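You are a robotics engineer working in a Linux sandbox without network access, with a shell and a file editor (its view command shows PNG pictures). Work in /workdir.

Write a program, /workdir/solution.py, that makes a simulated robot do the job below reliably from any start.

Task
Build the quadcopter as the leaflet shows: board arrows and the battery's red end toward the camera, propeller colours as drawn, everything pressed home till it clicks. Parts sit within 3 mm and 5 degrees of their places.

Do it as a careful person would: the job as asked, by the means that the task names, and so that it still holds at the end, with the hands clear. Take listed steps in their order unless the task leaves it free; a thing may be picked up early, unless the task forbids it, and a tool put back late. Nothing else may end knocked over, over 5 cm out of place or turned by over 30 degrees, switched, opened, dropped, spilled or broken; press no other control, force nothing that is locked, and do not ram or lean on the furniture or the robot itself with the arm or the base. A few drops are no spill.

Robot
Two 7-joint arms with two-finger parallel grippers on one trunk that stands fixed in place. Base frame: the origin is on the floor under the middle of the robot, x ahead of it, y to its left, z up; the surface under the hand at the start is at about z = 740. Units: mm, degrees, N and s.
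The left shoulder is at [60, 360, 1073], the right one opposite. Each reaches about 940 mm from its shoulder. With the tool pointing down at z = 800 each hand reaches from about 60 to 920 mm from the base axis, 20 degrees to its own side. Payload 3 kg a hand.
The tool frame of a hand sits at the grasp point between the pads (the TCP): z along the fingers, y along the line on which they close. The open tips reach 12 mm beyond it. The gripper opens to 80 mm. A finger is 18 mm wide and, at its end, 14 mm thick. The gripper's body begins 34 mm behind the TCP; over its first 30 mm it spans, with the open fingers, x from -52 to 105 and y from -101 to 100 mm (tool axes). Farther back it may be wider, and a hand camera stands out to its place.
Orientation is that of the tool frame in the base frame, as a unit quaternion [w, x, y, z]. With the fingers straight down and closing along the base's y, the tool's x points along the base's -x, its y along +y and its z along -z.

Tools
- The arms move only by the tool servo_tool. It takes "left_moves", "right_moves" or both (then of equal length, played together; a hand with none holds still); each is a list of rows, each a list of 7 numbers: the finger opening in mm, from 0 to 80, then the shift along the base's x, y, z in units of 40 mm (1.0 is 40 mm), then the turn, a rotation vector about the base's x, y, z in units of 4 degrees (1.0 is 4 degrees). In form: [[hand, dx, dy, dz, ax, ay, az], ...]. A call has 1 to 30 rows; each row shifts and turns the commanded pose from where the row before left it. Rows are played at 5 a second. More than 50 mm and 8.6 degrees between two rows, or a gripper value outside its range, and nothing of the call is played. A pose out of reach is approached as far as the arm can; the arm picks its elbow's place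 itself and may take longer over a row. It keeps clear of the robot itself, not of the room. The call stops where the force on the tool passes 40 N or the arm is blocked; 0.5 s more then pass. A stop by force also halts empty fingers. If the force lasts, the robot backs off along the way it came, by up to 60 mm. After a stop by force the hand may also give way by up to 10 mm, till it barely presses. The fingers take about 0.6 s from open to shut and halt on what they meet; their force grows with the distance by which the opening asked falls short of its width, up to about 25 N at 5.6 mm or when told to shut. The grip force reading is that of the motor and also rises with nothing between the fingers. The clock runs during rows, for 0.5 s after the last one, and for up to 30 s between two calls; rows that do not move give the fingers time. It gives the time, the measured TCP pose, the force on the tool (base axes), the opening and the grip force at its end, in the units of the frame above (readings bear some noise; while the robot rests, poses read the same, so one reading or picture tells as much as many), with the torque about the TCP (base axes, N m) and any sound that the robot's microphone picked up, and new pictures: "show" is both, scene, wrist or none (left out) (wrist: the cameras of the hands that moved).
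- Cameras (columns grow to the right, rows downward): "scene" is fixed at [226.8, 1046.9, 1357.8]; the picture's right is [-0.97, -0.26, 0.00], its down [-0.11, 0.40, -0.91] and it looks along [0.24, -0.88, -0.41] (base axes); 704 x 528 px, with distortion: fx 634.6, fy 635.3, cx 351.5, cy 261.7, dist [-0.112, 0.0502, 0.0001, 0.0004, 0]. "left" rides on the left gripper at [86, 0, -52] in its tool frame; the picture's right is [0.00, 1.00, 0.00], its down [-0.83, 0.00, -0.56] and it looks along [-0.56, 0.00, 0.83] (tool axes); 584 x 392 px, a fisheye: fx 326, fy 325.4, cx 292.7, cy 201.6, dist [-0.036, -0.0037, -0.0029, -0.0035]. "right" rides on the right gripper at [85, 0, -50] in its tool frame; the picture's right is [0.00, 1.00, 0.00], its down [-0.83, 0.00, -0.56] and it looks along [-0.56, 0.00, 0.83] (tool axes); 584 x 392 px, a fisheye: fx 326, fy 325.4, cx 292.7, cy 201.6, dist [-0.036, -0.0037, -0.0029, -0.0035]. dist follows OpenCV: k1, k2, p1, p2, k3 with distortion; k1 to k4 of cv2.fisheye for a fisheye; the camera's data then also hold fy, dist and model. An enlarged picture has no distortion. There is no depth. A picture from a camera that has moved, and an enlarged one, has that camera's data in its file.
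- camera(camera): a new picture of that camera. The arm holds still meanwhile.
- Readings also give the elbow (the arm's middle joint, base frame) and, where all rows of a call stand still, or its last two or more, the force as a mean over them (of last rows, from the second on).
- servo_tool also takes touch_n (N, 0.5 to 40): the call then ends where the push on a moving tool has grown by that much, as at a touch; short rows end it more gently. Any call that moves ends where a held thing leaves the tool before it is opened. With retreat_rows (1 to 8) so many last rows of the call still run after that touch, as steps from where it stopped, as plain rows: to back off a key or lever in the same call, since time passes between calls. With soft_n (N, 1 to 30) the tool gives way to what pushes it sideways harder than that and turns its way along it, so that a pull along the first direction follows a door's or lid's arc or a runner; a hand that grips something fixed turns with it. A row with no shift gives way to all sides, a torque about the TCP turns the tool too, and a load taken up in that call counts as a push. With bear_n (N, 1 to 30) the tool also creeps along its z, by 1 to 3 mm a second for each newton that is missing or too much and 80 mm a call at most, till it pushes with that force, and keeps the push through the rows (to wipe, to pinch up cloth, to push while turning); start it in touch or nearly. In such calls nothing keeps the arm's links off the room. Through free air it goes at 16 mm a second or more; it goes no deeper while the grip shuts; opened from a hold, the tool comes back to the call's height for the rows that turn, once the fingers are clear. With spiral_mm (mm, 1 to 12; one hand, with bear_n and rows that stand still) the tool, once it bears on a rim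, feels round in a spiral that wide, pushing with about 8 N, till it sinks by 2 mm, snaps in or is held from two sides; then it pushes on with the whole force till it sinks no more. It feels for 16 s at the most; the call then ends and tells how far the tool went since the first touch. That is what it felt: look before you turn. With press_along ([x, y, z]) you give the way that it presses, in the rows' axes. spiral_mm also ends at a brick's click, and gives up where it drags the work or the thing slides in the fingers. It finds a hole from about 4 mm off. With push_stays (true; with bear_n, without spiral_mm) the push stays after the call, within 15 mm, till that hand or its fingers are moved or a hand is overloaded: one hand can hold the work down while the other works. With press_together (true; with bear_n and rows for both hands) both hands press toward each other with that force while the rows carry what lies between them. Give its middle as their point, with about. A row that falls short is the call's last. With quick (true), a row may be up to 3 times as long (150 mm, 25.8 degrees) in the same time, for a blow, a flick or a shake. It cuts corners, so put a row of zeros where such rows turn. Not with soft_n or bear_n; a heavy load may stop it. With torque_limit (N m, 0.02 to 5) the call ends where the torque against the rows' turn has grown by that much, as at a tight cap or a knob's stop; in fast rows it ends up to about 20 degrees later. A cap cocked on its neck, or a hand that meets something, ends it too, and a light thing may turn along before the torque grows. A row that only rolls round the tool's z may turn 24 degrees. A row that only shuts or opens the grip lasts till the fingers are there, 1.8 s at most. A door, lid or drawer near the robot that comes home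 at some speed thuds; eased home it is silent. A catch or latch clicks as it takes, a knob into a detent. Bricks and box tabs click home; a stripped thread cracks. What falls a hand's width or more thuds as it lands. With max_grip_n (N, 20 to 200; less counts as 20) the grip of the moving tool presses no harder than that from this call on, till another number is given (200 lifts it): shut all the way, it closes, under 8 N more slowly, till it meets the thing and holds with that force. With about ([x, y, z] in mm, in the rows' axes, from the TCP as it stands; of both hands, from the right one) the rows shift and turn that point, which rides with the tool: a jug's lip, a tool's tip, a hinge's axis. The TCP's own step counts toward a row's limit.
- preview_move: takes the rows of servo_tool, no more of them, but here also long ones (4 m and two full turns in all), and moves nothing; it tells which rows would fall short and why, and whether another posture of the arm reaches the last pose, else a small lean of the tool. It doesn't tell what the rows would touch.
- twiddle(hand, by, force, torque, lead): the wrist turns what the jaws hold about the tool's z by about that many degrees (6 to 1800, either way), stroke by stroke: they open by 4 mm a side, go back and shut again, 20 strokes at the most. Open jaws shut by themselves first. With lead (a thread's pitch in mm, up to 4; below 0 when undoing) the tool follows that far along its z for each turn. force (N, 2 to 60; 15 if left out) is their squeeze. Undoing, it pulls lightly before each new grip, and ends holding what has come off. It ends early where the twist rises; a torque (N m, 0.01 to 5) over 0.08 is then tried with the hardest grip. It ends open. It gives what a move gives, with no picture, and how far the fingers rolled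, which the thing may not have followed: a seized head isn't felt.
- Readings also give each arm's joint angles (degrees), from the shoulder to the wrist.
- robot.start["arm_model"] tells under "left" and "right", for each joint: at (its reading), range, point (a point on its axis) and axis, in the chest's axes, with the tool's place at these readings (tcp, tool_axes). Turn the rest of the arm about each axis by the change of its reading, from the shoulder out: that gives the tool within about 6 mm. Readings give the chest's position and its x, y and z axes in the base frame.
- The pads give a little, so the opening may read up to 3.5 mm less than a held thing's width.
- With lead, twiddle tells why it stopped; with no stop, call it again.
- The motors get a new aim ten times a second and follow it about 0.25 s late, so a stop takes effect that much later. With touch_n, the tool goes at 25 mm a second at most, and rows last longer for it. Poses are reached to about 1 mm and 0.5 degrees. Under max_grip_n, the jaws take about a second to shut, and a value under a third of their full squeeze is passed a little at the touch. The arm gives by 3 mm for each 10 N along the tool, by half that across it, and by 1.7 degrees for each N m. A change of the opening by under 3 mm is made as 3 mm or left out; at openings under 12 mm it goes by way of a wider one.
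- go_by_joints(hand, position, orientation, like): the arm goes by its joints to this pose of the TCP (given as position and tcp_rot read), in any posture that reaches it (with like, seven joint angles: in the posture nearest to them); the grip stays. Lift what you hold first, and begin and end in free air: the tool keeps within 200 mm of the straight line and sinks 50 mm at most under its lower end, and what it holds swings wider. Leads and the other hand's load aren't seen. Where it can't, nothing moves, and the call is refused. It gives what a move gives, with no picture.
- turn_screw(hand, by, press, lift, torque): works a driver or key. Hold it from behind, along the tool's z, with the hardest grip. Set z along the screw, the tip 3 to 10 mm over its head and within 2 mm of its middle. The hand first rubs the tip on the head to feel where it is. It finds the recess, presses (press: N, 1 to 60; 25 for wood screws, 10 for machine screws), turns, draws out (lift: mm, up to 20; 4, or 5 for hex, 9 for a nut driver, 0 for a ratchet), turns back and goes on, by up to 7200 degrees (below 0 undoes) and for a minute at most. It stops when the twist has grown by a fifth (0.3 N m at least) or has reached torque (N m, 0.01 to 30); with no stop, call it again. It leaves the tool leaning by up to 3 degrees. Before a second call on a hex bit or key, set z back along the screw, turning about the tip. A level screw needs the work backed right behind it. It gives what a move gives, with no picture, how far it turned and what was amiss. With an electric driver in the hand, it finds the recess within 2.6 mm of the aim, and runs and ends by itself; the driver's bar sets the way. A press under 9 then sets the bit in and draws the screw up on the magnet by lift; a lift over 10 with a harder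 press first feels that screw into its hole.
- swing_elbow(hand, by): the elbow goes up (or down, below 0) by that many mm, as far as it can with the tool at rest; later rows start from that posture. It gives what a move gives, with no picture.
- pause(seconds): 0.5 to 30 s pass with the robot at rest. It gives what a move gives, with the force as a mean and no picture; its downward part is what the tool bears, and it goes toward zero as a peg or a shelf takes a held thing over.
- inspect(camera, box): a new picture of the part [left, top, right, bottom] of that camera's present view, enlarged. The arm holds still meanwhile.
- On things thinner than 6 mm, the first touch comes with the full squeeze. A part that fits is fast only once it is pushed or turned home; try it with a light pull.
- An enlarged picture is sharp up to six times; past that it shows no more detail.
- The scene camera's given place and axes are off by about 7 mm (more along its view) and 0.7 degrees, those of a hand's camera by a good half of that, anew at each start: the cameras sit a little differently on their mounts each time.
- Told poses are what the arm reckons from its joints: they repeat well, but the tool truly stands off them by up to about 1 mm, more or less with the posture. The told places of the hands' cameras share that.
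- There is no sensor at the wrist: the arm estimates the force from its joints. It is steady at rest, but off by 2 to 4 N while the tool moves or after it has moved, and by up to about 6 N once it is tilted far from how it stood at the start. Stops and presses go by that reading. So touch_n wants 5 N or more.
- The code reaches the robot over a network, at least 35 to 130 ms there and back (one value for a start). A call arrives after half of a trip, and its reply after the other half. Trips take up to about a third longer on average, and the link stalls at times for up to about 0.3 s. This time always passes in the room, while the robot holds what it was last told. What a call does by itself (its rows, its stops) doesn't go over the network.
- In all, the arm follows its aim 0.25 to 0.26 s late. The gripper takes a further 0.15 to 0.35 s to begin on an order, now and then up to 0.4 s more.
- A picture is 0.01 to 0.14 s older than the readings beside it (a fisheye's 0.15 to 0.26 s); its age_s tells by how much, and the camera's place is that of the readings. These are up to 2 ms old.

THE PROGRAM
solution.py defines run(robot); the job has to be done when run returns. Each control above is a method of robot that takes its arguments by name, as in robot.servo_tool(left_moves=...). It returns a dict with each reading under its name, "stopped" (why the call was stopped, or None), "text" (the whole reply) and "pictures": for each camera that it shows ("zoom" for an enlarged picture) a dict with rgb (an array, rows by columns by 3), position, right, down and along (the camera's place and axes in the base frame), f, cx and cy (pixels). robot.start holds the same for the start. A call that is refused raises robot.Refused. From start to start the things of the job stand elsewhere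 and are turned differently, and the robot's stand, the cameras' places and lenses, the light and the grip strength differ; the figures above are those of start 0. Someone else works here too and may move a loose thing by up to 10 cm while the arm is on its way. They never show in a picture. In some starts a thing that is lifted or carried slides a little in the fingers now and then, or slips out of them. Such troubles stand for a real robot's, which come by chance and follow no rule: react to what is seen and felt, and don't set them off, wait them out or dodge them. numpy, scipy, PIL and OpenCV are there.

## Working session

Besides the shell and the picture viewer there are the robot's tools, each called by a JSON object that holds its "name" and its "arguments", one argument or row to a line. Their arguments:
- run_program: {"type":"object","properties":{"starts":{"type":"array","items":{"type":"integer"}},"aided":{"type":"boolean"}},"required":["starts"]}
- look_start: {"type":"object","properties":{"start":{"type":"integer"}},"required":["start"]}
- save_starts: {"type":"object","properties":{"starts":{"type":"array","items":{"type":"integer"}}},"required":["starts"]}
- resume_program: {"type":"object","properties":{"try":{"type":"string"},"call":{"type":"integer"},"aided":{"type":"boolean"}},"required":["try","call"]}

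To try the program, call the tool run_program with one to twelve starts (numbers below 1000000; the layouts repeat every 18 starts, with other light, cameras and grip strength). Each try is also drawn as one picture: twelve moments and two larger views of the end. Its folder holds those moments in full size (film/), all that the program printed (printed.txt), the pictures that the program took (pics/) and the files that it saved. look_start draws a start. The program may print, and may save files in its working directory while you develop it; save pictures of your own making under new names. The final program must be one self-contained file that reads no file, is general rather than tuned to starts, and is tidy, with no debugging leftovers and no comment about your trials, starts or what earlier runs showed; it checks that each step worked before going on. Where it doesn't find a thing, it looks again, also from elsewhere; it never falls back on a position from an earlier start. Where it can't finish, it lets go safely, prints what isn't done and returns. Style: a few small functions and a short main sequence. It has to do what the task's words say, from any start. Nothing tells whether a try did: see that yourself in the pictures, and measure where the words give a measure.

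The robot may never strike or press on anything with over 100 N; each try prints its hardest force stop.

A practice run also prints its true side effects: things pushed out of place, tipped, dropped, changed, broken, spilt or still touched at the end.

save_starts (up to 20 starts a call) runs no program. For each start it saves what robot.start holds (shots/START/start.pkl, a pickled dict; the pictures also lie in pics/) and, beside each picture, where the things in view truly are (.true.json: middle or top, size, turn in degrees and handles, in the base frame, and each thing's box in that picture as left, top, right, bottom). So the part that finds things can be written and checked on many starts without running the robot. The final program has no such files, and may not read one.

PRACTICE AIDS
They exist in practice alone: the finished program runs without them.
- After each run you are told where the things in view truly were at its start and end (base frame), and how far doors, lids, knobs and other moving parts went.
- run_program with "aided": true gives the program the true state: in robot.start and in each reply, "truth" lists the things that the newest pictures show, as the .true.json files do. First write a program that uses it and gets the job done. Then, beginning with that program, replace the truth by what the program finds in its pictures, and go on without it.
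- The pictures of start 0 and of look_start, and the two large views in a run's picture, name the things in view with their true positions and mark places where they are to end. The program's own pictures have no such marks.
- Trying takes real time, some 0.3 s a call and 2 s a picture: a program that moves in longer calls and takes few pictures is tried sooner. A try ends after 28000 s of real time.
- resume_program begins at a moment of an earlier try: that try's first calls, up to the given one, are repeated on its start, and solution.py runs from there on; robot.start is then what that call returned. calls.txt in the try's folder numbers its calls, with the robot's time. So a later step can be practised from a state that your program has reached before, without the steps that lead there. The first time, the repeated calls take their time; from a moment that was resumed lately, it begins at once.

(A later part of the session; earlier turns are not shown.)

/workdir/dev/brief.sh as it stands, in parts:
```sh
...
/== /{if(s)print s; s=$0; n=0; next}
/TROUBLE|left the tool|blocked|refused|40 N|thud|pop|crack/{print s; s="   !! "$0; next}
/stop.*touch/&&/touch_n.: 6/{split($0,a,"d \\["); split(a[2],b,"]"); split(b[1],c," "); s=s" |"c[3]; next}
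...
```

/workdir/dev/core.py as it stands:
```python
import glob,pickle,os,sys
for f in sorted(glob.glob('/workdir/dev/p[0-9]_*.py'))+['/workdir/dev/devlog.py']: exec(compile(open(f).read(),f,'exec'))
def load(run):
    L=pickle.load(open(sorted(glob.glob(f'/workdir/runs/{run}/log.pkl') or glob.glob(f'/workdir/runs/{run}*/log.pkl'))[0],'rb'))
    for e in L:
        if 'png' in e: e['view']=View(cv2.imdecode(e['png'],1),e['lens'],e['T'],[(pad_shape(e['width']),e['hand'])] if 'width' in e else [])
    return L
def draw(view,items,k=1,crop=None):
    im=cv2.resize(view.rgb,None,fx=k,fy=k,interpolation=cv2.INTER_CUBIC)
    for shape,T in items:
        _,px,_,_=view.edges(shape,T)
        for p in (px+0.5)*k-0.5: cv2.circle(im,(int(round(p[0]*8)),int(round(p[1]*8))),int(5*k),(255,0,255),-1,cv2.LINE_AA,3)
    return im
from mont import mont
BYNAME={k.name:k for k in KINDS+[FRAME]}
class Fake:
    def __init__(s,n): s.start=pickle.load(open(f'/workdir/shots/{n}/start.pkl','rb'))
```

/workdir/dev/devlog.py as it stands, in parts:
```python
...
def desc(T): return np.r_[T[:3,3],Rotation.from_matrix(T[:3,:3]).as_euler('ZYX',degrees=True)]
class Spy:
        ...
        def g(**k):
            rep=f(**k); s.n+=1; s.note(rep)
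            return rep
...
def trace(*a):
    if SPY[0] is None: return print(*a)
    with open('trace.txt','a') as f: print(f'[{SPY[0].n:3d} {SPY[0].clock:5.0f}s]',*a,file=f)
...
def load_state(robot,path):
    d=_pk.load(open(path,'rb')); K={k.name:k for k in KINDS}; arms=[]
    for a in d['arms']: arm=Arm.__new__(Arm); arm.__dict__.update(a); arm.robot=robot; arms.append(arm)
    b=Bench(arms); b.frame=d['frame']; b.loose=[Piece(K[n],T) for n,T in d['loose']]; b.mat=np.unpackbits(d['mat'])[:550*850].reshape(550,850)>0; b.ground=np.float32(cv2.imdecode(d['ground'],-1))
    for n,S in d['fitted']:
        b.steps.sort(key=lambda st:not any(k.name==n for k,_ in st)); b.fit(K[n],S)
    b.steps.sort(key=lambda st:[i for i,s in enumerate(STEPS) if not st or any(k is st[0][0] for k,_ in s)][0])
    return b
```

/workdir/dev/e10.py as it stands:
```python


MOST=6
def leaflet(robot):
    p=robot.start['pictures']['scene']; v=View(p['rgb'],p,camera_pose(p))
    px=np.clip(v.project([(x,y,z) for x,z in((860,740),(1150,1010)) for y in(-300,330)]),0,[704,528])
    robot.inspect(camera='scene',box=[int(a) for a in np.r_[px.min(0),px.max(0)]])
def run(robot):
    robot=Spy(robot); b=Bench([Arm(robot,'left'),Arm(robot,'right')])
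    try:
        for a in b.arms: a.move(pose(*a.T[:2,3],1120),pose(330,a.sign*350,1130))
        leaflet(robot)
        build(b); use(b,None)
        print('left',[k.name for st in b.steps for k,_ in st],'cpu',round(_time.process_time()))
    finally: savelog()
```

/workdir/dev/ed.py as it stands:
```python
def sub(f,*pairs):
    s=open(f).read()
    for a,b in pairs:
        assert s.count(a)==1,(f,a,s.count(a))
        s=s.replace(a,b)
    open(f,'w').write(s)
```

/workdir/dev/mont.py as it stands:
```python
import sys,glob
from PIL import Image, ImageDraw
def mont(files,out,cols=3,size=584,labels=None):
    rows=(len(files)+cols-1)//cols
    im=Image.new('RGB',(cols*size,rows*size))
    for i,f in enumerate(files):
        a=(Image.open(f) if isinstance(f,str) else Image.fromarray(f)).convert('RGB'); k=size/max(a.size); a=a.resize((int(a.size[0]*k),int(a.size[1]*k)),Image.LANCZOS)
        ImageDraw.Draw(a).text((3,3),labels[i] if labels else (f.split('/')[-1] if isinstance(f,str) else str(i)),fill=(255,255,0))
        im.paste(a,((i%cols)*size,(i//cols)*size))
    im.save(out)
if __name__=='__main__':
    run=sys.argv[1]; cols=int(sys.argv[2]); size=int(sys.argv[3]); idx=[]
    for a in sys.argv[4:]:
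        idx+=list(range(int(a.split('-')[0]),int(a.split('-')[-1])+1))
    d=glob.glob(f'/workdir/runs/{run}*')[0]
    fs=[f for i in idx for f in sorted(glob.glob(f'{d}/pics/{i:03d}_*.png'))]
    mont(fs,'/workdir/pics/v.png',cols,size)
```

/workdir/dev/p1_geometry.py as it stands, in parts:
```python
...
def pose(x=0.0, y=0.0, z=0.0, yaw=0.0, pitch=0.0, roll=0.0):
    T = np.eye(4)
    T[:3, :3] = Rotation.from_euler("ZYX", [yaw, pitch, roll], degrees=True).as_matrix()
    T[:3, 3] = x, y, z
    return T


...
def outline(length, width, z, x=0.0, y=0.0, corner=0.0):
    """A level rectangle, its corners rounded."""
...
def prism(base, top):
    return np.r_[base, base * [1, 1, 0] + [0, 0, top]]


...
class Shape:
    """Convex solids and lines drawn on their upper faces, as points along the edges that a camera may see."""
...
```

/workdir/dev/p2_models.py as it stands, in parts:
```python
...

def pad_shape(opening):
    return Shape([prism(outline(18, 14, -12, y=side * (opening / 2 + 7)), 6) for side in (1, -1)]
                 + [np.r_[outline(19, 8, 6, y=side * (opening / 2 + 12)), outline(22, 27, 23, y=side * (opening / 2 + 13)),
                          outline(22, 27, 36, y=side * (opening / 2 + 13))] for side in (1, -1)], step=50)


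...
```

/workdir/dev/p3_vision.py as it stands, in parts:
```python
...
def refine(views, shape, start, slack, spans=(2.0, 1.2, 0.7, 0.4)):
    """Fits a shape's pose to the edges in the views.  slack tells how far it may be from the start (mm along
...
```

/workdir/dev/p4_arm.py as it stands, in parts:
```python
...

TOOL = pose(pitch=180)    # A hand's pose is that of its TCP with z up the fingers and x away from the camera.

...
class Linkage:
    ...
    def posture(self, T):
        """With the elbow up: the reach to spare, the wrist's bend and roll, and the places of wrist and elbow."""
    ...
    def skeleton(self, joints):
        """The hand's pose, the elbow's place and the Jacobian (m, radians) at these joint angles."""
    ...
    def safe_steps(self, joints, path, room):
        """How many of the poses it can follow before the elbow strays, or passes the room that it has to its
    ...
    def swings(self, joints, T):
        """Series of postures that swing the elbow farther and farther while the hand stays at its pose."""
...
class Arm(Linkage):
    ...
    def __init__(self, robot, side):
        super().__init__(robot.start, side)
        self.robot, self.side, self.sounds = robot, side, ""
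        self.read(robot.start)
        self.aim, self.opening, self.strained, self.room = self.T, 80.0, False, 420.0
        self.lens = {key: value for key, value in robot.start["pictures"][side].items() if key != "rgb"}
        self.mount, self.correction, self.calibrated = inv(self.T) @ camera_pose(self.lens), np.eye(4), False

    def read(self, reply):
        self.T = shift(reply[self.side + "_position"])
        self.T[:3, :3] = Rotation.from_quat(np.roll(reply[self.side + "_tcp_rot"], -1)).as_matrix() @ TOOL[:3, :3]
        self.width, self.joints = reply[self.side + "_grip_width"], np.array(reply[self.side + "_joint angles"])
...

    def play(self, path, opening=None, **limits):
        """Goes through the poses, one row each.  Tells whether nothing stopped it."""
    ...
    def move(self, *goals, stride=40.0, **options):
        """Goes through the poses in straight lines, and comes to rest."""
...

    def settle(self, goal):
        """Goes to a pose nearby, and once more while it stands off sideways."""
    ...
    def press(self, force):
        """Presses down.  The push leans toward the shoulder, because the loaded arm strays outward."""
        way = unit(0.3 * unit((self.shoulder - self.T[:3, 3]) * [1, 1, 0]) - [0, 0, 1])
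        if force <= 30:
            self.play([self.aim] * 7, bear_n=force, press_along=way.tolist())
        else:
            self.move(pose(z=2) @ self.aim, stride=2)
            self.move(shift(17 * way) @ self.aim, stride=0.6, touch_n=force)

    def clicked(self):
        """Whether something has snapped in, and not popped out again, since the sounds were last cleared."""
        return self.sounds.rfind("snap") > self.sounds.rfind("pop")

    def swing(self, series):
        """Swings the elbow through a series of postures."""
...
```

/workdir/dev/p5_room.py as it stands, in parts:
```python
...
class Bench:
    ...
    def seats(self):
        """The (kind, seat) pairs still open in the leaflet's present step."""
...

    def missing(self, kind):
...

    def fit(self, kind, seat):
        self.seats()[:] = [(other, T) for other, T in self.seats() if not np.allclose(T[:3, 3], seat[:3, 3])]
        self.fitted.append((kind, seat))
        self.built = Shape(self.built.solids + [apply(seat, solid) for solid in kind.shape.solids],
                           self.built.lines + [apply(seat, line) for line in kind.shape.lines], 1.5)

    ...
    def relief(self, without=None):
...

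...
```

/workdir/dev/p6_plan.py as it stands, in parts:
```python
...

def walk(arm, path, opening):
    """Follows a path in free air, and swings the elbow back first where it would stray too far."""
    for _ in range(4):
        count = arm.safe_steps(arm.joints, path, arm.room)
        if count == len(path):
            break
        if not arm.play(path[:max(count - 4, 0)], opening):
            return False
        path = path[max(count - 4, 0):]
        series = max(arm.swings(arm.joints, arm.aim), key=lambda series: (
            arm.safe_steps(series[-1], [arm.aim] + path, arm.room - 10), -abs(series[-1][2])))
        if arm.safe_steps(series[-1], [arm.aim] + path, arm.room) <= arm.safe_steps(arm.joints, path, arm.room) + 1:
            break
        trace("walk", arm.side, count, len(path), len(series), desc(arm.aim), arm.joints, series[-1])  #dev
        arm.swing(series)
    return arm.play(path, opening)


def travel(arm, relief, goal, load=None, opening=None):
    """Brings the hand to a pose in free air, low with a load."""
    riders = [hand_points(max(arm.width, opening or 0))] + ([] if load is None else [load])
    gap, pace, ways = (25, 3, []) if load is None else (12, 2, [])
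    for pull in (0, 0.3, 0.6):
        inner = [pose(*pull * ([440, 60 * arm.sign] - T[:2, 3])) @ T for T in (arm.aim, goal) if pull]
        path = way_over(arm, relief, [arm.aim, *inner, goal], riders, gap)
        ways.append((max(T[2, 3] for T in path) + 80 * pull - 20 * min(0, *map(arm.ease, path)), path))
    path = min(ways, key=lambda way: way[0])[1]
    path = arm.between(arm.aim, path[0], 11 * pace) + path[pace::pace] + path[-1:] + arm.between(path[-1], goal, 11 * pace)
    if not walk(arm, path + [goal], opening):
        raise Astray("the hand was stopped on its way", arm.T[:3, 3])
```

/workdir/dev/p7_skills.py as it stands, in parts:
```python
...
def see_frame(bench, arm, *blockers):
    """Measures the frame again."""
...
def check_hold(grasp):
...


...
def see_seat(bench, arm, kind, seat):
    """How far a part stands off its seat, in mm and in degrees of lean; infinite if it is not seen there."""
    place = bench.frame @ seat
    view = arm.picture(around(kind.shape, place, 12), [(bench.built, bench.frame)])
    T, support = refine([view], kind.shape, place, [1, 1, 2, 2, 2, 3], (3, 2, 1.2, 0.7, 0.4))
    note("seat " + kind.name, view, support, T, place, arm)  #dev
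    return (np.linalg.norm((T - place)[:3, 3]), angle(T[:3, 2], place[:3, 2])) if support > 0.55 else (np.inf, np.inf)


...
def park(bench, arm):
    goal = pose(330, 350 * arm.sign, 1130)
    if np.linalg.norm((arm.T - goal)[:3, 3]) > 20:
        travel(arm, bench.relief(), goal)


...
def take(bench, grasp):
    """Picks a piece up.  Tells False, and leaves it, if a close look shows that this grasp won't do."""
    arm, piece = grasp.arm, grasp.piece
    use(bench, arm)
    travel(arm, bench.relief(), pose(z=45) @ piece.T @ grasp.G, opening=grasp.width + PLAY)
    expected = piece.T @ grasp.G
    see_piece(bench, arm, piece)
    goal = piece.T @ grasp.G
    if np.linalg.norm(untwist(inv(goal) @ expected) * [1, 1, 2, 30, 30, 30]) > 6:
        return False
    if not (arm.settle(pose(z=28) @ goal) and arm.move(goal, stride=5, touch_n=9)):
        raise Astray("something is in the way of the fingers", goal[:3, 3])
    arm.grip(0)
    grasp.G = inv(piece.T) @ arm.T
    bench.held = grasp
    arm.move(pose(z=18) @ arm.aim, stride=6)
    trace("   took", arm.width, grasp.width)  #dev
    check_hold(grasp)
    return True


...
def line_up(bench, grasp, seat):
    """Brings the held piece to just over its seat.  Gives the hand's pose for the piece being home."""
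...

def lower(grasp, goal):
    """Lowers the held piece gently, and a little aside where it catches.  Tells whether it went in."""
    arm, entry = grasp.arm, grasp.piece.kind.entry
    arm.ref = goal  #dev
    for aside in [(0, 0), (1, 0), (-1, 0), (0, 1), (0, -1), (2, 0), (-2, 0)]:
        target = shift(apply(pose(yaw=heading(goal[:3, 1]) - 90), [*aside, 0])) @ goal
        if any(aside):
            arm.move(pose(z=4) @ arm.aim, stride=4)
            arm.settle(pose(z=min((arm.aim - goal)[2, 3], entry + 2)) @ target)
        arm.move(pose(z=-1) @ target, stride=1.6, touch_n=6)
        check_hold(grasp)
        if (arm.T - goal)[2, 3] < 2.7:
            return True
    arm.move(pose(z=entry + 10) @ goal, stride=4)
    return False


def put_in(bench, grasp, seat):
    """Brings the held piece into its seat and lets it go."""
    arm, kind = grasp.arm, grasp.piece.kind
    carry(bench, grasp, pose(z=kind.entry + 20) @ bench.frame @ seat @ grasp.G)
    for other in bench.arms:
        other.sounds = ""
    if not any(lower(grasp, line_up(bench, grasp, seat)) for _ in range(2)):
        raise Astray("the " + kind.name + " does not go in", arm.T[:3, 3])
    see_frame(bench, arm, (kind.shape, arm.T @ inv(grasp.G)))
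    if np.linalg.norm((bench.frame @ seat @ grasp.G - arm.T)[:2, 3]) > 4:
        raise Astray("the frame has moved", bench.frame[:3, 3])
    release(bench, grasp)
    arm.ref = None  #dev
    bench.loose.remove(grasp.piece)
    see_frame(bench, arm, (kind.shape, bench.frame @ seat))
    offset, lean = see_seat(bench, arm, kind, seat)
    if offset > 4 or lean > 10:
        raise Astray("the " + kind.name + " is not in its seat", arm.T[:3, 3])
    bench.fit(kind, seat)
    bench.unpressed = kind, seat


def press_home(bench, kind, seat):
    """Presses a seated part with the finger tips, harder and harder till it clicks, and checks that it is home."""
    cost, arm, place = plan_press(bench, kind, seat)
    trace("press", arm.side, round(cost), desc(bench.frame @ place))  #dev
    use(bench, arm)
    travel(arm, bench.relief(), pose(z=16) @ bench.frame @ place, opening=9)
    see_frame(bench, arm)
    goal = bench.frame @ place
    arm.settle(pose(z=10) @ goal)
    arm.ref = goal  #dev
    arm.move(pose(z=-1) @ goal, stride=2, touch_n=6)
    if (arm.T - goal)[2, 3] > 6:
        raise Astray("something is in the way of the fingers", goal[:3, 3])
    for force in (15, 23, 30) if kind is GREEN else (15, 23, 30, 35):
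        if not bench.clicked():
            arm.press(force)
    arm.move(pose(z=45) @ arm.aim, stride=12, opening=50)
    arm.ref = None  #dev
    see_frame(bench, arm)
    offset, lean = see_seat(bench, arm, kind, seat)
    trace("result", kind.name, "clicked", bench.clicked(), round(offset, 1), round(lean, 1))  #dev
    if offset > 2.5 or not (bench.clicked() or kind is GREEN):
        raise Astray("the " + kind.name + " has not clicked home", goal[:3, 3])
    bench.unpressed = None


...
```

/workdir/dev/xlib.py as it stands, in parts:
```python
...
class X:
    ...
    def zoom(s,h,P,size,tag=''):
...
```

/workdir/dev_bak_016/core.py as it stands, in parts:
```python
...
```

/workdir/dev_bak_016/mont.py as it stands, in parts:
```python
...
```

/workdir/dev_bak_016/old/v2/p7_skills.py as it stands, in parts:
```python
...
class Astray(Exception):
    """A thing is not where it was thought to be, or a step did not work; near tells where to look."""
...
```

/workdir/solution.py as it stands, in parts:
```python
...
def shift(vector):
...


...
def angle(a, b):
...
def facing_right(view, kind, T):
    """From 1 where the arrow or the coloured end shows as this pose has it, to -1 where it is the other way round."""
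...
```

View /workdir/pics/v.png

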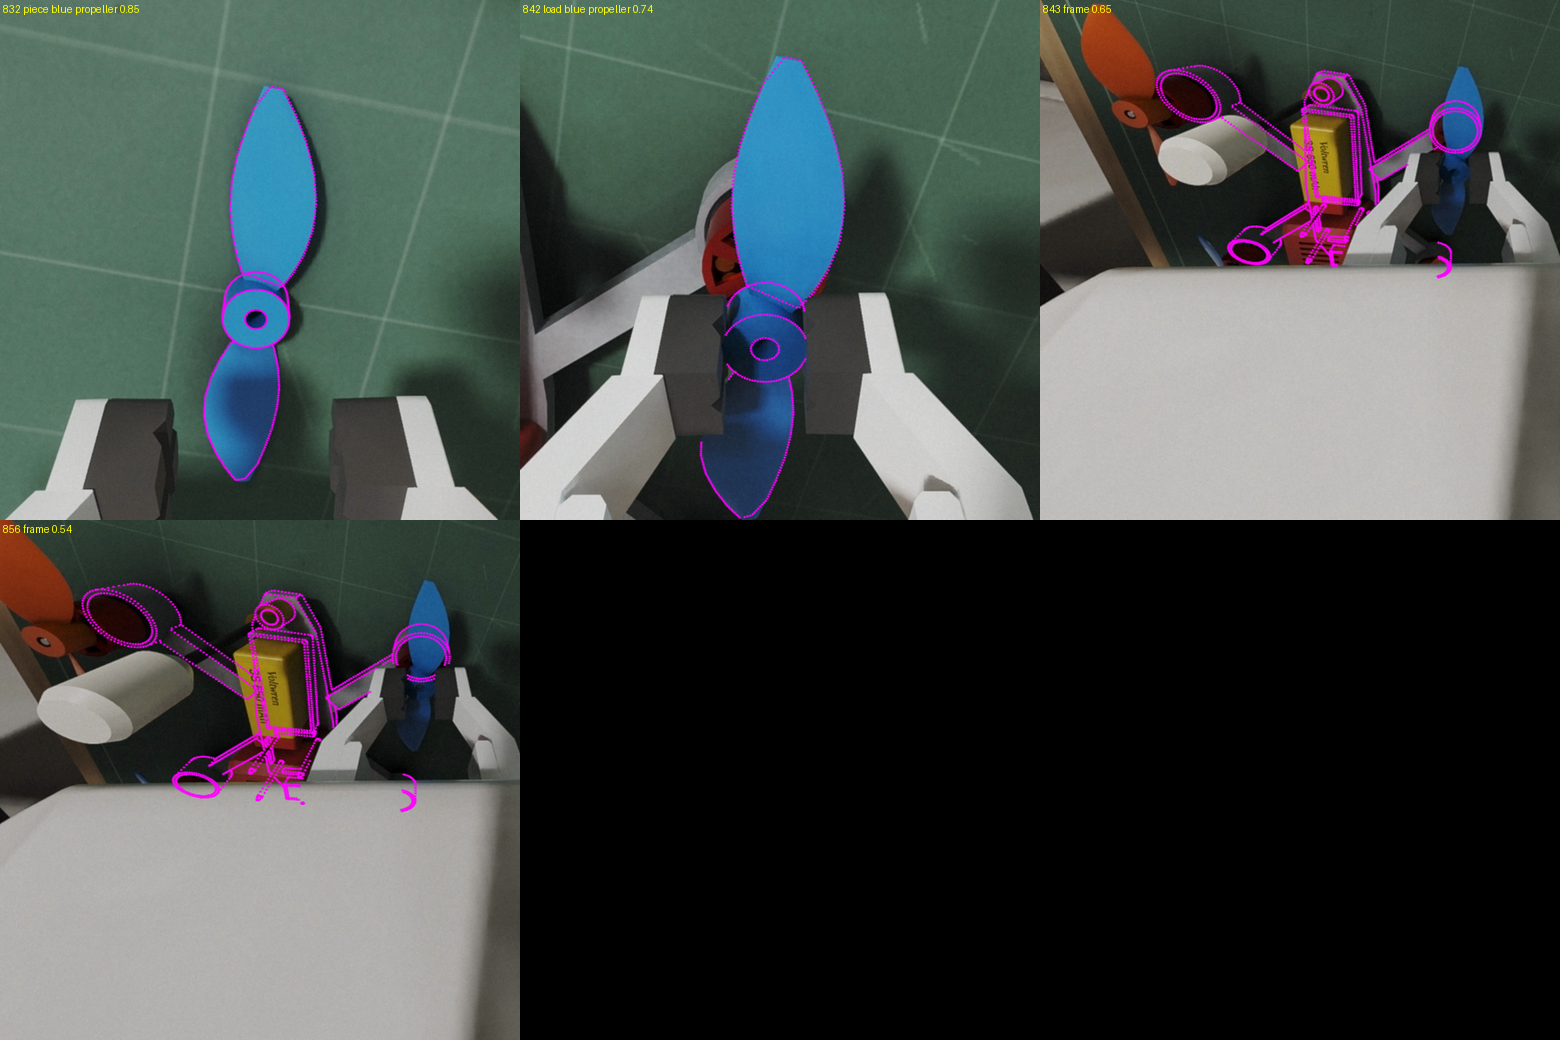

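```bash
cd /workdir/dev; cat > t2.py <<'E'
from core import *
b=load_state(None,'../runs/017_start8/state_468.pkl'); a=b.arms[1]
print('room',[x.room for x in b.arms]); g=b.ground
for x in (200,400,550,700): print(x,[int(g[x-150,y+900]-740) for y in range(-700,-460,20)])
q=np.array([31.6,-35.5,-7.2,151,-4.3,67.3,13.9]); T,el,_=a.skeleton(q); print(desc(T),el,a.posture(T)[3:])
for P in [pose(446,-34,1002,34,6),pose(400,-170,1055,20,3),pose(375,-222,1075,13,3),pose(350,-290,1100,6),pose(330,-350,1130),pose(400,-380,1130),pose(430,-350,1130),pose(380,-305,1085,0,25),pose(380,-55,1085,0,25)]: print(desc(P),a.posture(P)[4])
import glob
for f in sorted(glob.glob('../runs/01[237]*/state_*.pkl')):
    r=f.split('/')[2]
    if r!=globals().get('last'): last=r; print(r,[x.room for x in load_state(None,f).arms])
E
python3 t2.py; python3 -c "
import json;print(json.load(open('/workdir/runs/017_start8/pics/'+sorted(__import__('os').listdir('/workdir/runs/017_start8/pics'))[0])).keys())"; ls ../runs/017_start8/pics | head -3
```

```text
room [np.int64(560), np.float64(411.5)]
200 [320, 320, 320, 320, 320, 320, 320, 320, 0, 0, 0, 0]
400 [320, 320, 320, 320, 320, 320, 320, 320, 0, 0, 0, 0]
550 [320, 320, 320, 320, 320, 320, 320, 320, 0, 0, 0, 0]
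700 [320, 320, 320, 320, 320, 320, 320, 320, 91, 0, 0, 0]
[ 374.95 -221.77 1074.43   13.69    2.93   -0.42] [ -34.13 -430.27 1377.77] (array([ 304.36, -253.03, 1285.7 ]), array([ -45.13, -406.31, 1378.74]))
[ 446.  -34. 1002.   34.    6.    0.] [ 125.7  -305.04 1388.11]
[ 400. -170. 1055.   20.    3.   -0.] [   8.43 -388.82 1394.21]
[ 375. -222. 1075.   13.    3.   -0.] [ -45.55 -405.92 1378.65]
[ 350. -290. 1100.    6.    0.    0.] [-115.5  -402.68 1345.12]
[ 330. -350. 1130.    0.    0.    0.] [-150.2  -368.14 1322.81]
[ 400. -380. 1130.    0.    0.    0.] [ -78.72 -352.12 1368.55]
[ 430. -350. 1130.    0.    0.    0.] [ -48.13 -363.18 1381.15]
[ 380. -305. 1085.    0.   25.    0.] [   8.5  -367.17 1395.42]
[ 380.  -55. 1085.    0.   25.    0.] [  96.01 -333.01 1396.45]
012_start1 [np.int64(560), np.float64(459.5)]
012_start14 [np.int64(560), np.float64(555.5)]
012_start16 [np.float64(400.0), np.float64(411.5)]
012_start8 [np.int64(560), np.float64(409.5)]
013_start2 [np.int64(560), np.float64(459.5)]
017_start1 [np.int64(560), np.float64(457.5)]
017_start7 [np.int64(560), np.float64(411.5)]
017_start8 [np.int64(560), np.float64(411.5)]
dict_keys(['position', 'right', 'down', 'along', 'f', 'cx', 'cy', 'fy', 'dist', 'model', 'age_s'])
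000_left.json
000_left.png
000_right.json
```

```bash
cd /workdir/dev; python3 - <<'E'
from mont import mont
import glob
fs=[sorted(glob.glob(f'/workdir/runs/017_start{s}/pics/*zoom.png'))[0] for s in (7,1,8)]
mont(fs+['/workdir/runs/017_start8/film/'+sorted(__import__('os').listdir('/workdir/runs/017_start8/film'))[-1]],'/workdir/pics/v.png',2,700)
E
```

```text
(no output)
```

View /workdir/pics/v.png

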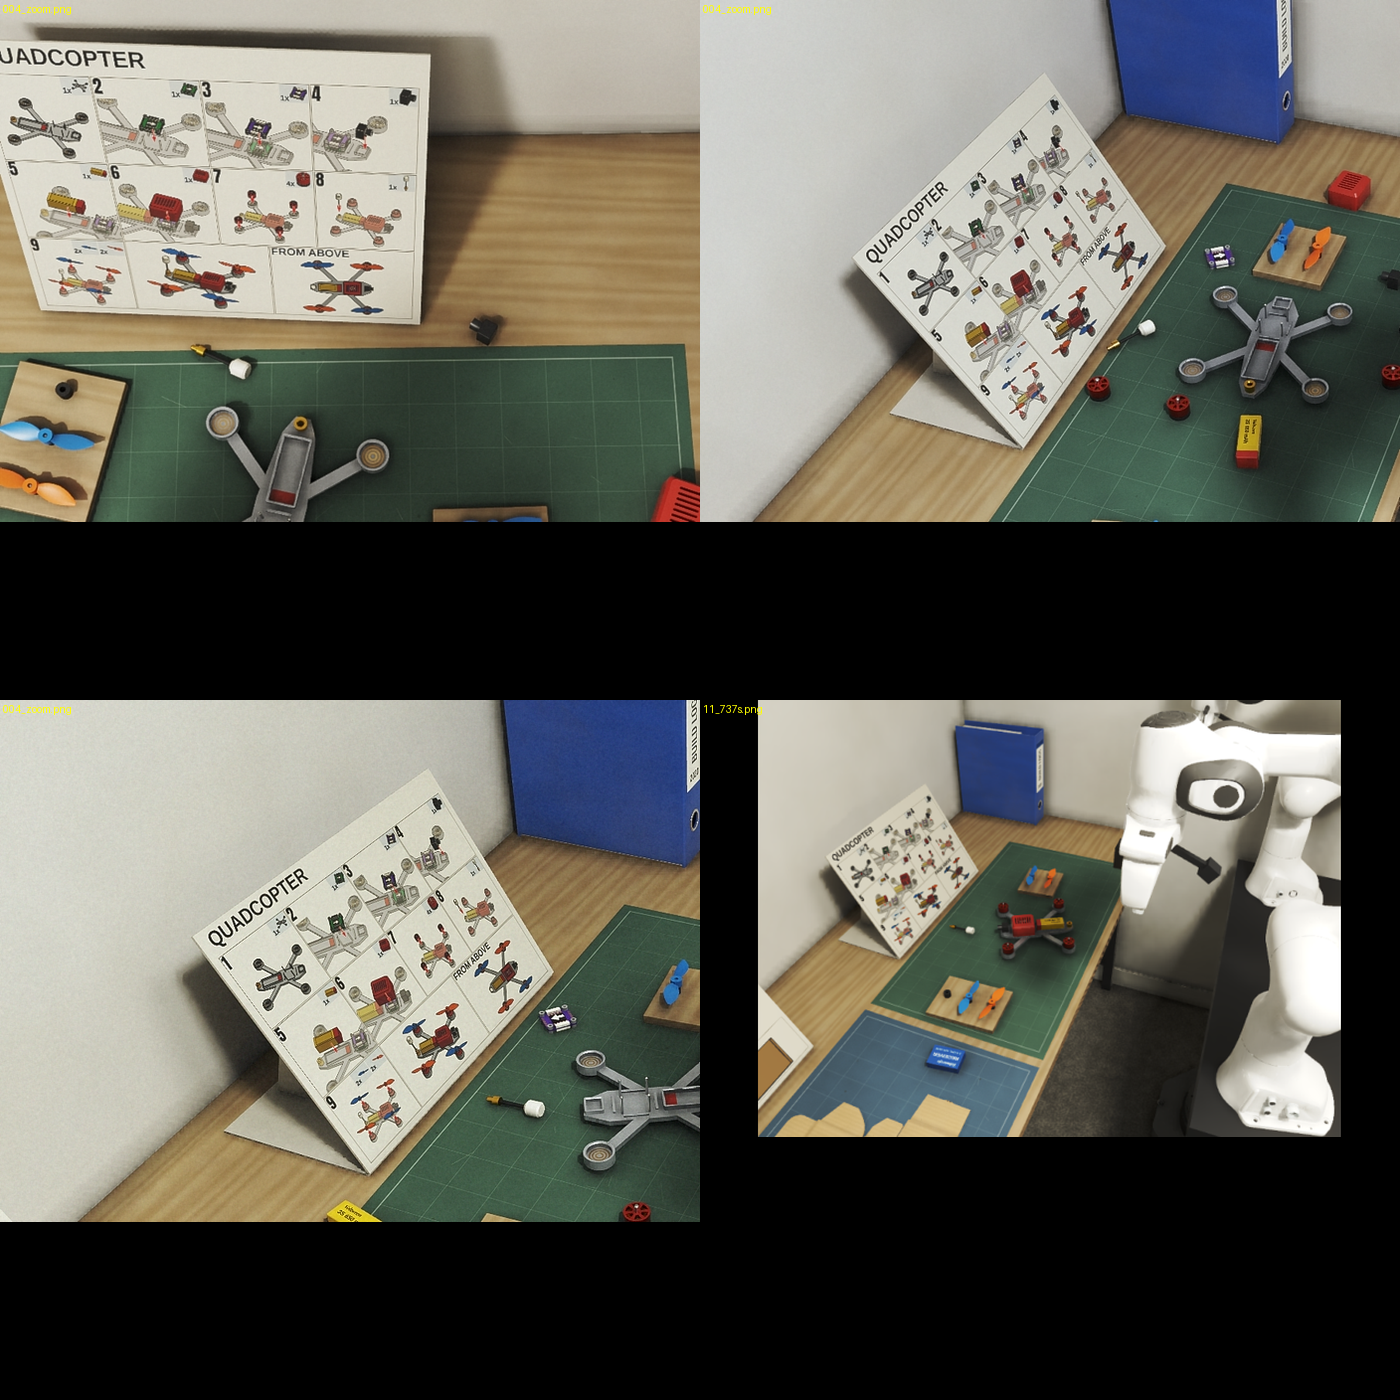

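```bash
cd /workdir/dev; python3 - <<'E'
from ed import sub
sub('p2_models.py',('''def pad_shape(opening):
    return Shape([prism(outline(18, 14, -12, y=side * (opening / 2 + 7)), 6) for side in (1, -1)]
                 + [np.r_[outline(19, 8, 6, y=side * (opening / 2 + 12)), outline(22, 27, 23, y=side * (opening / 2 + 13)),
                          outline(22, 27, 36, y=side * (opening / 2 + 13))] for side in (1, -1)], step=50)
''','''def hand_shape(opening):
    solids = [prism(outline(40, 200, 34), 100)]
    for side in (1, -1):
        pad, joint, slide = side * (opening / 2 + np.array([7, 12, 13]))
        solids += [prism(outline(18, 14, -12, y=pad), 6),
                   np.r_[outline(19, 8, 6, y=joint), prism(outline(22, 27, 23, y=slide), 36)]]
    return Shape(solids, step=50)
'''))
E
sed -i 's/pad_shape/hand_shape/g' *.py; cat > t3.py <<'E'
from core import *
L=load('017_start1'); ims=[]
for e in L:
    if e['n'] in (856,164) or (e['tag']=='survey' and len(ims)<1):
        v=e['view']; sh,T=v.blockers[0]; v.blockers=[]; ims.append(draw(v,[(Shape(sh.solids,step=1),T)]))
mont(ims,'/workdir/pics/v.png',3,560)
E
python3 t3.py
```

```text
(no output)
```

View /workdir/pics/v.png

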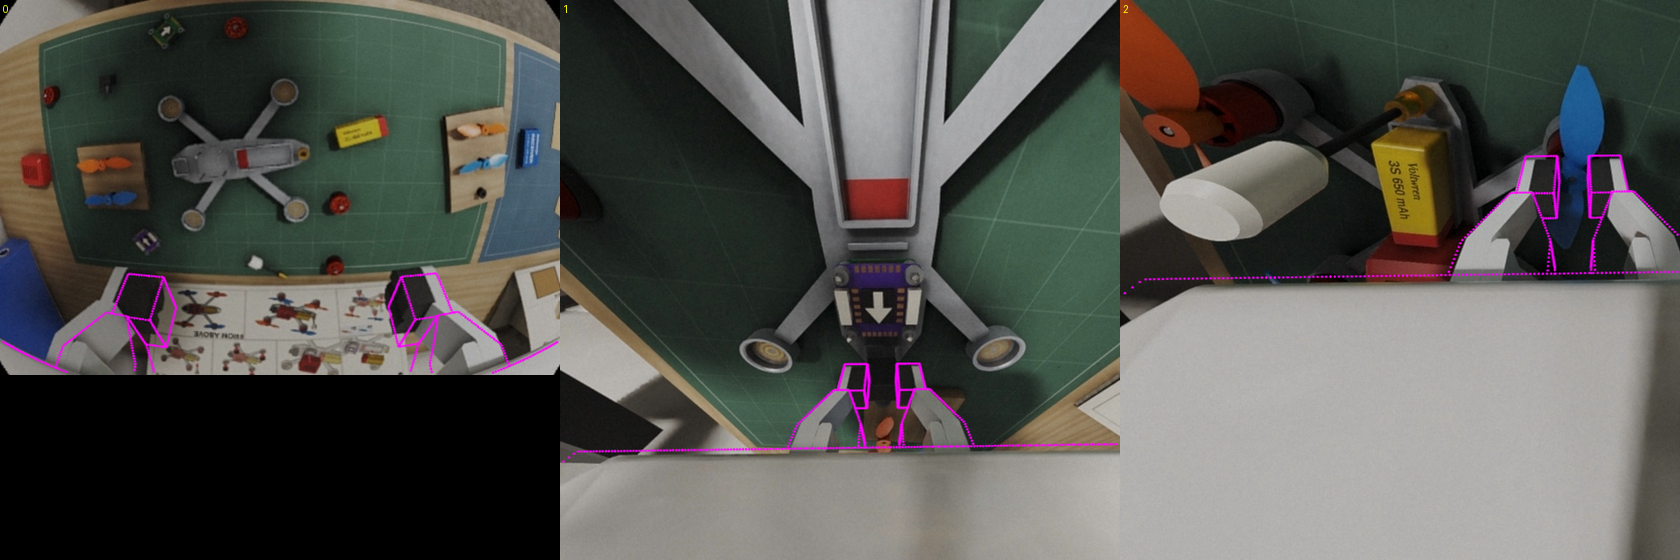

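```bash
cd /workdir/dev; python3 - <<'E'
from ed import sub
s=open('p6_plan.py').read()
a=s.index('def walk'); b=s.index('def travel')
s=s[:a]+'''def walk(arm, path, opening):
    """Follows a path in free air.  Where the elbow would stray too far it is swung back first, or else the
    arm feels its way."""
    for lead in (4, 3, 2, 1, 0):
        count = arm.safe_steps(arm.joints, path, arm.room)
        if count == len(path):
            return arm.play(path, opening)
        if not arm.play(path[:max(count - lead, 0)], opening):
            return False
        path = path[max(count - lead, 0):]
        series = max(arm.swings(arm.joints, arm.aim), key=lambda series: (
            arm.safe_steps(series[-1], [arm.aim] + path, arm.room - 10), -abs(series[-1][2])))
        if arm.safe_steps(series[-1], [arm.aim] + path, arm.room) > arm.safe_steps(arm.joints, path, arm.room) + 1:
            trace("walk", arm.side, count, len(path), len(series), desc(arm.aim), arm.joints, series[-1])  #dev
            arm.swing(series)
    trace("UNSAFE", arm.side, arm.safe_steps(arm.joints, path, arm.room), arm.safe_steps(arm.joints, path, 999), len(path), desc(arm.aim), desc(path[-1]), arm.joints)  #dev
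    cramped = arm.safe_steps(arm.joints, path, arm.room) < arm.safe_steps(arm.joints, path, np.inf)
    return arm.play(path, opening, **({"touch_n": 15} if cramped else {}))


'''+s[b:]
open('p6_plan.py','w').write(s)
sub('p4_arm.py',('''    def clicked(self):''','''    def feel(self):
        """Feels round in a small spiral for the hole that the held part has missed."""
        self.play([self.aim] * 3, bear_n=7, spiral_mm=3, press_along=[0, 0, -1])

    def clicked(self):'''),
('''        self.aim, self.opening, self.strained, self.room = self.T, 80.0, False, 420.0
''','''        self.aim, self.opening, self.strained, self.room = self.T, 80.0, False, 405.0
        self.rest = pose(430, 380 * self.sign, 1130)
'''))
s=open('p7_skills.py').read()
a=s.index('def lower'); b=s.index('def put_in')
s=s[:a]+'''def lower(bench, grasp, goal):
    """Lowers the held piece gently, and feels for the way in where it catches.  Tells whether it went in."""
    arm = grasp.arm
    arm.ref = goal  #dev
    arm.move(pose(z=-1) @ goal, stride=1.4, touch_n=6)
    check_hold(grasp)
    if (arm.T - goal)[2, 3] > 2 and not bench.clicked():
        arm.feel()
        check_hold(grasp)
    if (arm.T - goal)[2, 3] < 2.9 or bench.clicked():
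        return True
    arm.move(pose(z=grasp.piece.kind.entry + 8) @ arm.aim, stride=3)
    return False


'''+s[b:]
open('p7_skills.py','w').write(s)
sub('p7_skills.py',
('lower(grasp, line_up(bench, grasp, seat)) for _ in range(2)','lower(bench, grasp, line_up(bench, grasp, seat)) for _ in range(3)'),
('''    goal = pose(330, 350 * arm.sign, 1130)
    if np.linalg.norm((arm.T - goal)[:3, 3]) > 20:
        travel(arm, bench.relief(), goal)
''','''    if np.linalg.norm((arm.T - arm.rest)[:3, 3]) > 20:
        travel(arm, bench.relief(), arm.rest)
'''),
('''    arm.move(pose(z=45) @ arm.aim, stride=12, opening=50)
''','''    arm.move(pose(z=50) @ arm.aim, stride=12)
'''),
('''    T, support = refine([view], kind.shape, place, [1, 1, 2, 2, 2, 3], (3, 2, 1.2, 0.7, 0.4))
''','''    T, support = max((refine([view], kind.shape, pose(z=z) @ place, [1, 1, 2, 2, 2, 3], (1.5, 1, 0.7, 0.4))
                      for z in (0, 1.5, 3)), key=lambda fit: fit[1])
'''),
('''    if not (arm.settle(pose(z=28) @ goal) and arm.move(goal, stride=5, touch_n=9)):
        raise Astray("something is in the way of the fingers", goal[:3, 3])
''','''    if arm.settle(pose(z=28) @ goal) and arm.move(pose(z=7) @ goal, stride=4, touch_n=9):
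        arm.move(goal, stride=1.8, touch_n=9)
    if (arm.T - goal)[2, 3] > 2.5:
        raise Astray("something is in the way of the fingers", goal[:3, 3])
'''))
sub('e10.py',('pose(330,a.sign*350,1130)','a.rest'))
sub('devlog.py',('arm.robot=robot; arms.append(arm)','arm.robot=robot; arm.rest=pose(430,380*arm.sign,1130); arms.append(arm)'))
E
cat > t4.py <<'E'
from core import *
for run in sys.argv[1:]:
    L=load(run); st=sorted((int(f.split('_')[-1][:-4]),f) for f in glob.glob(f'../runs/{run}/state_*.pkl'))
    cache={}; out=[]; seats=[]; held=None
    for i,e in enumerate(L):
        prev=[f for n,f in st if n<=e['n']]
        if not prev or not e['tag'].startswith(('frame','seat','load')): continue
        if prev[-1] not in cache: cache={prev[-1]:load_state(None,prev[-1])}
        b=cache[prev[-1]]; v=e['view']
        if e['tag']=='frame':
            if L[i-1]['tag'].startswith('load'): v.blockers.append((BYNAME[L[i-1]['tag'][5:]].shape,L[i-1]['fit']))
            out.append((round(refine([v],b.built,e['fit'],[3,3,.7,.2,.2,2],(.7,.5))[1],2),round(e['support'],2),e['n']))
        if e['tag'].startswith('seat'):
            k=BYNAME[e['tag'][5:]]; v.blockers.append((b.built,L[i-1]['fit']))
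            T,s=max((refine([v],k.shape,pose(z=z)@e['start'],[1,1,2,2,2,3],(1.5,1,.7,.4)) for z in (0,1.5,3)),key=lambda f:f[1])
            seats.append(f"{k.name[:4]} {s:.2f}/{(T-e['start'])[2,3]:.1f}")
    print(run,[tuple(map(float,o)) for o in sorted(out)[:8]],np.median([o[0] for o in out])); print('  ',' '.join(seats))
E
python3 t4.py 017_start1 017_start7 017_start8
```

```text
017_start1 [(0.41, 0.55, 414.0), (0.48, 0.48, 101.0), (0.61, 0.84, 400.0), (0.62, 0.88, 403.0), (0.63, 0.7, 406.0), (0.63, 0.85, 420.0), (0.64, 0.86, 424.0), (0.67, 0.85, 417.0)] 0.78
   gree 0.93/-0.3 gree 0.92/-0.0 purp 0.94/1.5 purp 0.94/0.3 came 0.89/1.6 came 0.86/0.8 batt 0.98/1.4 batt 0.96/0.2 cano 0.95/1.5 cano 0.94/0.5 moto 0.97/1.5 moto 0.98/-0.1 moto 0.97/0.9 moto 0.98/0.1 moto 0.97/1.4 moto 0.98/0.0 moto 0.95/0.9 moto 0.97/-0.2 aeri 0.94/1.3 aeri 0.83/0.5 blue 0.88/1.1 blue 0.88/0.3 oran 0.87/1.7 oran 0.90/0.7 oran 0.89/1.9 oran 0.90/0.5
017_start7 [(0.64, 0.82, 269.0), (0.64, 0.84, 278.0), (0.65, 0.75, 272.0), (0.69, 0.89, 266.0), (0.74, 0.76, 189.0), (0.75, 0.84, 148.0), (0.76, 0.77, 170.0), (0.76, 0.77, 174.0)] 0.83
   gree 0.92/0.2 gree 0.56/0.4 gree 0.49/-0.1 gree 0.94/0.0 purp 0.90/1.5 purp 0.94/0.4 came 0.98/1.4 came 0.97/0.2 batt 0.93/0.7 batt 0.99/-0.3 cano 0.94/1.4 cano 0.94/0.1 moto 0.97/1.5 moto 0.97/0.5 moto 0.97/-0.3 moto 0.96/1.4 moto 0.97/1.2 moto 0.97/0.3
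017_start8 [(0.49, 0.47, 96.0), (0.65, 0.85, 256.0), (0.66, 0.87, 265.0), (0.67, 0.88, 253.0), (0.68, 0.71, 259.0), (0.74, 0.75, 157.0), (0.74, 0.81, 154.0), (0.75, 0.78, 218.0)] 0.82
   gree 0.93/-0.0 gree 0.91/0.0 purp 0.96/1.5 purp 0.95/0.3 came 0.98/1.3 came 0.98/0.3 batt 0.98/1.0 batt 0.93/0.0 cano 0.92/1.3 cano 0.92/0.1 moto 0.97/1.1 moto 0.97/0.8 moto 0.97/-0.0 moto 0.96/0.8 moto 0.97/0.4 moto 0.98/0.1 moto 0.99/-0.2
```

```bash
cd /workdir/dev; python3 - <<'E'
from ed import sub
sub('p4_arm.py',('''            self.play([self.aim] * 7, bear_n=force, press_along=way.tolist())
        else:
            self.move(pose(z=2) @ self.aim, stride=2)
''','''            self.play([self.aim] * 7, bear_n=force, press_along=way.tolist())
            self.aim = shift(GIVE * force * way) @ self.T
        else:
            self.move(pose(z=1) @ self.T, stride=6)
'''),
('''TOOL = pose(pitch=180) ''','''GIVE = 0.6                # mm by which the aim runs ahead of a pressing hand for each newton
TOOL = pose(pitch=180) '''))
sub('p7_skills.py',
('''    arm.move(pose(z=50) @ arm.aim, stride=12)
''','''    arm.move(pose(z=1) @ arm.T, pose(z=45) @ arm.T, stride=8)
'''),
('''    bench.fit(kind, seat)
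    bench.unpressed = kind, seat
''','''    bench.fit(kind, seat)
'''),
('''    offset, lean = see_seat(bench, arm, kind, seat)
    if offset > 4 or lean > 10:
''','''    if see_seat(bench, arm, kind, seat) > 4:
'''),
('''    offset, lean = see_seat(bench, arm, kind, seat)
    trace("result", kind.name, "clicked", bench.clicked(), round(offset, 1), round(lean, 1))  #dev
''','''    offset = see_seat(bench, arm, kind, seat)
    trace("result", kind.name, "clicked", bench.clicked(), round(offset, 1), 0)  #dev
'''),
('''    """How far a part stands off its seat, in mm and in degrees of lean; infinite if it is not seen there."""''',
'''    """How far a part stands off its seat (mm, with 0.4 for each degree of lean); infinite if it isn't seen there."""'''),
('''    return (np.linalg.norm((T - place)[:3, 3]), angle(T[:3, 2], place[:3, 2])) if support > 0.55 else (np.inf, np.inf)
''','''    if support < 0.66 or facing_right(view, kind, T) < -0.2:
        return np.inf
    return max(np.linalg.norm((T - place)[:3, 3]), 0.4 * angle(T[:3, 2], place[:3, 2]))
'''),
('''            see_frame(bench, arm)
    except Astray:
''','''            see_frame(bench, arm)
            for kind, seat in list(bench.seats()):
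                if bench.missing(kind) > 0 and see_seat(bench, arm, kind, seat) < 4:
                    bench.fit(kind, seat)
    except Astray:
'''))
sub('p5_room.py',('''        self.fitted.append((kind, seat))
''','''        self.fitted.append((kind, seat))
        self.unpressed = kind, seat
'''))
sub('devlog.py',('''    return b
''','''    b.unpressed=None
    return b
'''))
sub('e10.py',('MOST=6','MOST=8'))
E
sed -i 's/TROUBLE|left the tool/TROUBLE|UNSAFE|leant|left the tool/; s|^/snap/|/spiral/{split($0,a,"d \\\\["); split(a[2],b,"]"); s=s" @"b[1]}\n/snap/|' brief.sh; cat brief.sh; ./mk.sh e10.py; python3 -m pyflakes ../solution.py 2>/dev/null | head
```

```text
#!/bin/bash
# one line for each step of a run, and all that went wrong
for r in "$@"; do echo "## $r"; cat /workdir/runs/$r*/trace.txt | ./sq.sh | awk '
/== /{if(s)print s; s=$0; n=0; next}
/TROUBLE|UNSAFE|leant|left the tool|blocked|refused|40 N|thud|pop|crack/{print s; s="   !! "$0; next}
/stop.*touch/&&/touch_n.: 6/{split($0,a,"d \\["); split(a[2],b,"]"); split(b[1],c," "); s=s" |"c[3]; next}
/spiral/{split($0,a,"d \\["); split(a[2],b,"]"); s=s" @"b[1]}
/snap/{match($0,/_n.: [0-9]+/); s=s" snap"substr($0,RSTART+5,RLENGTH-5); next}
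/result/{s=s" => "$(NF-2)" "$(NF-1); next}
END{print s}' | sed -E 's/ \[[-0-9. ]*\]( \[[-0-9. ]*\])//' | cut -c1-170; done
```

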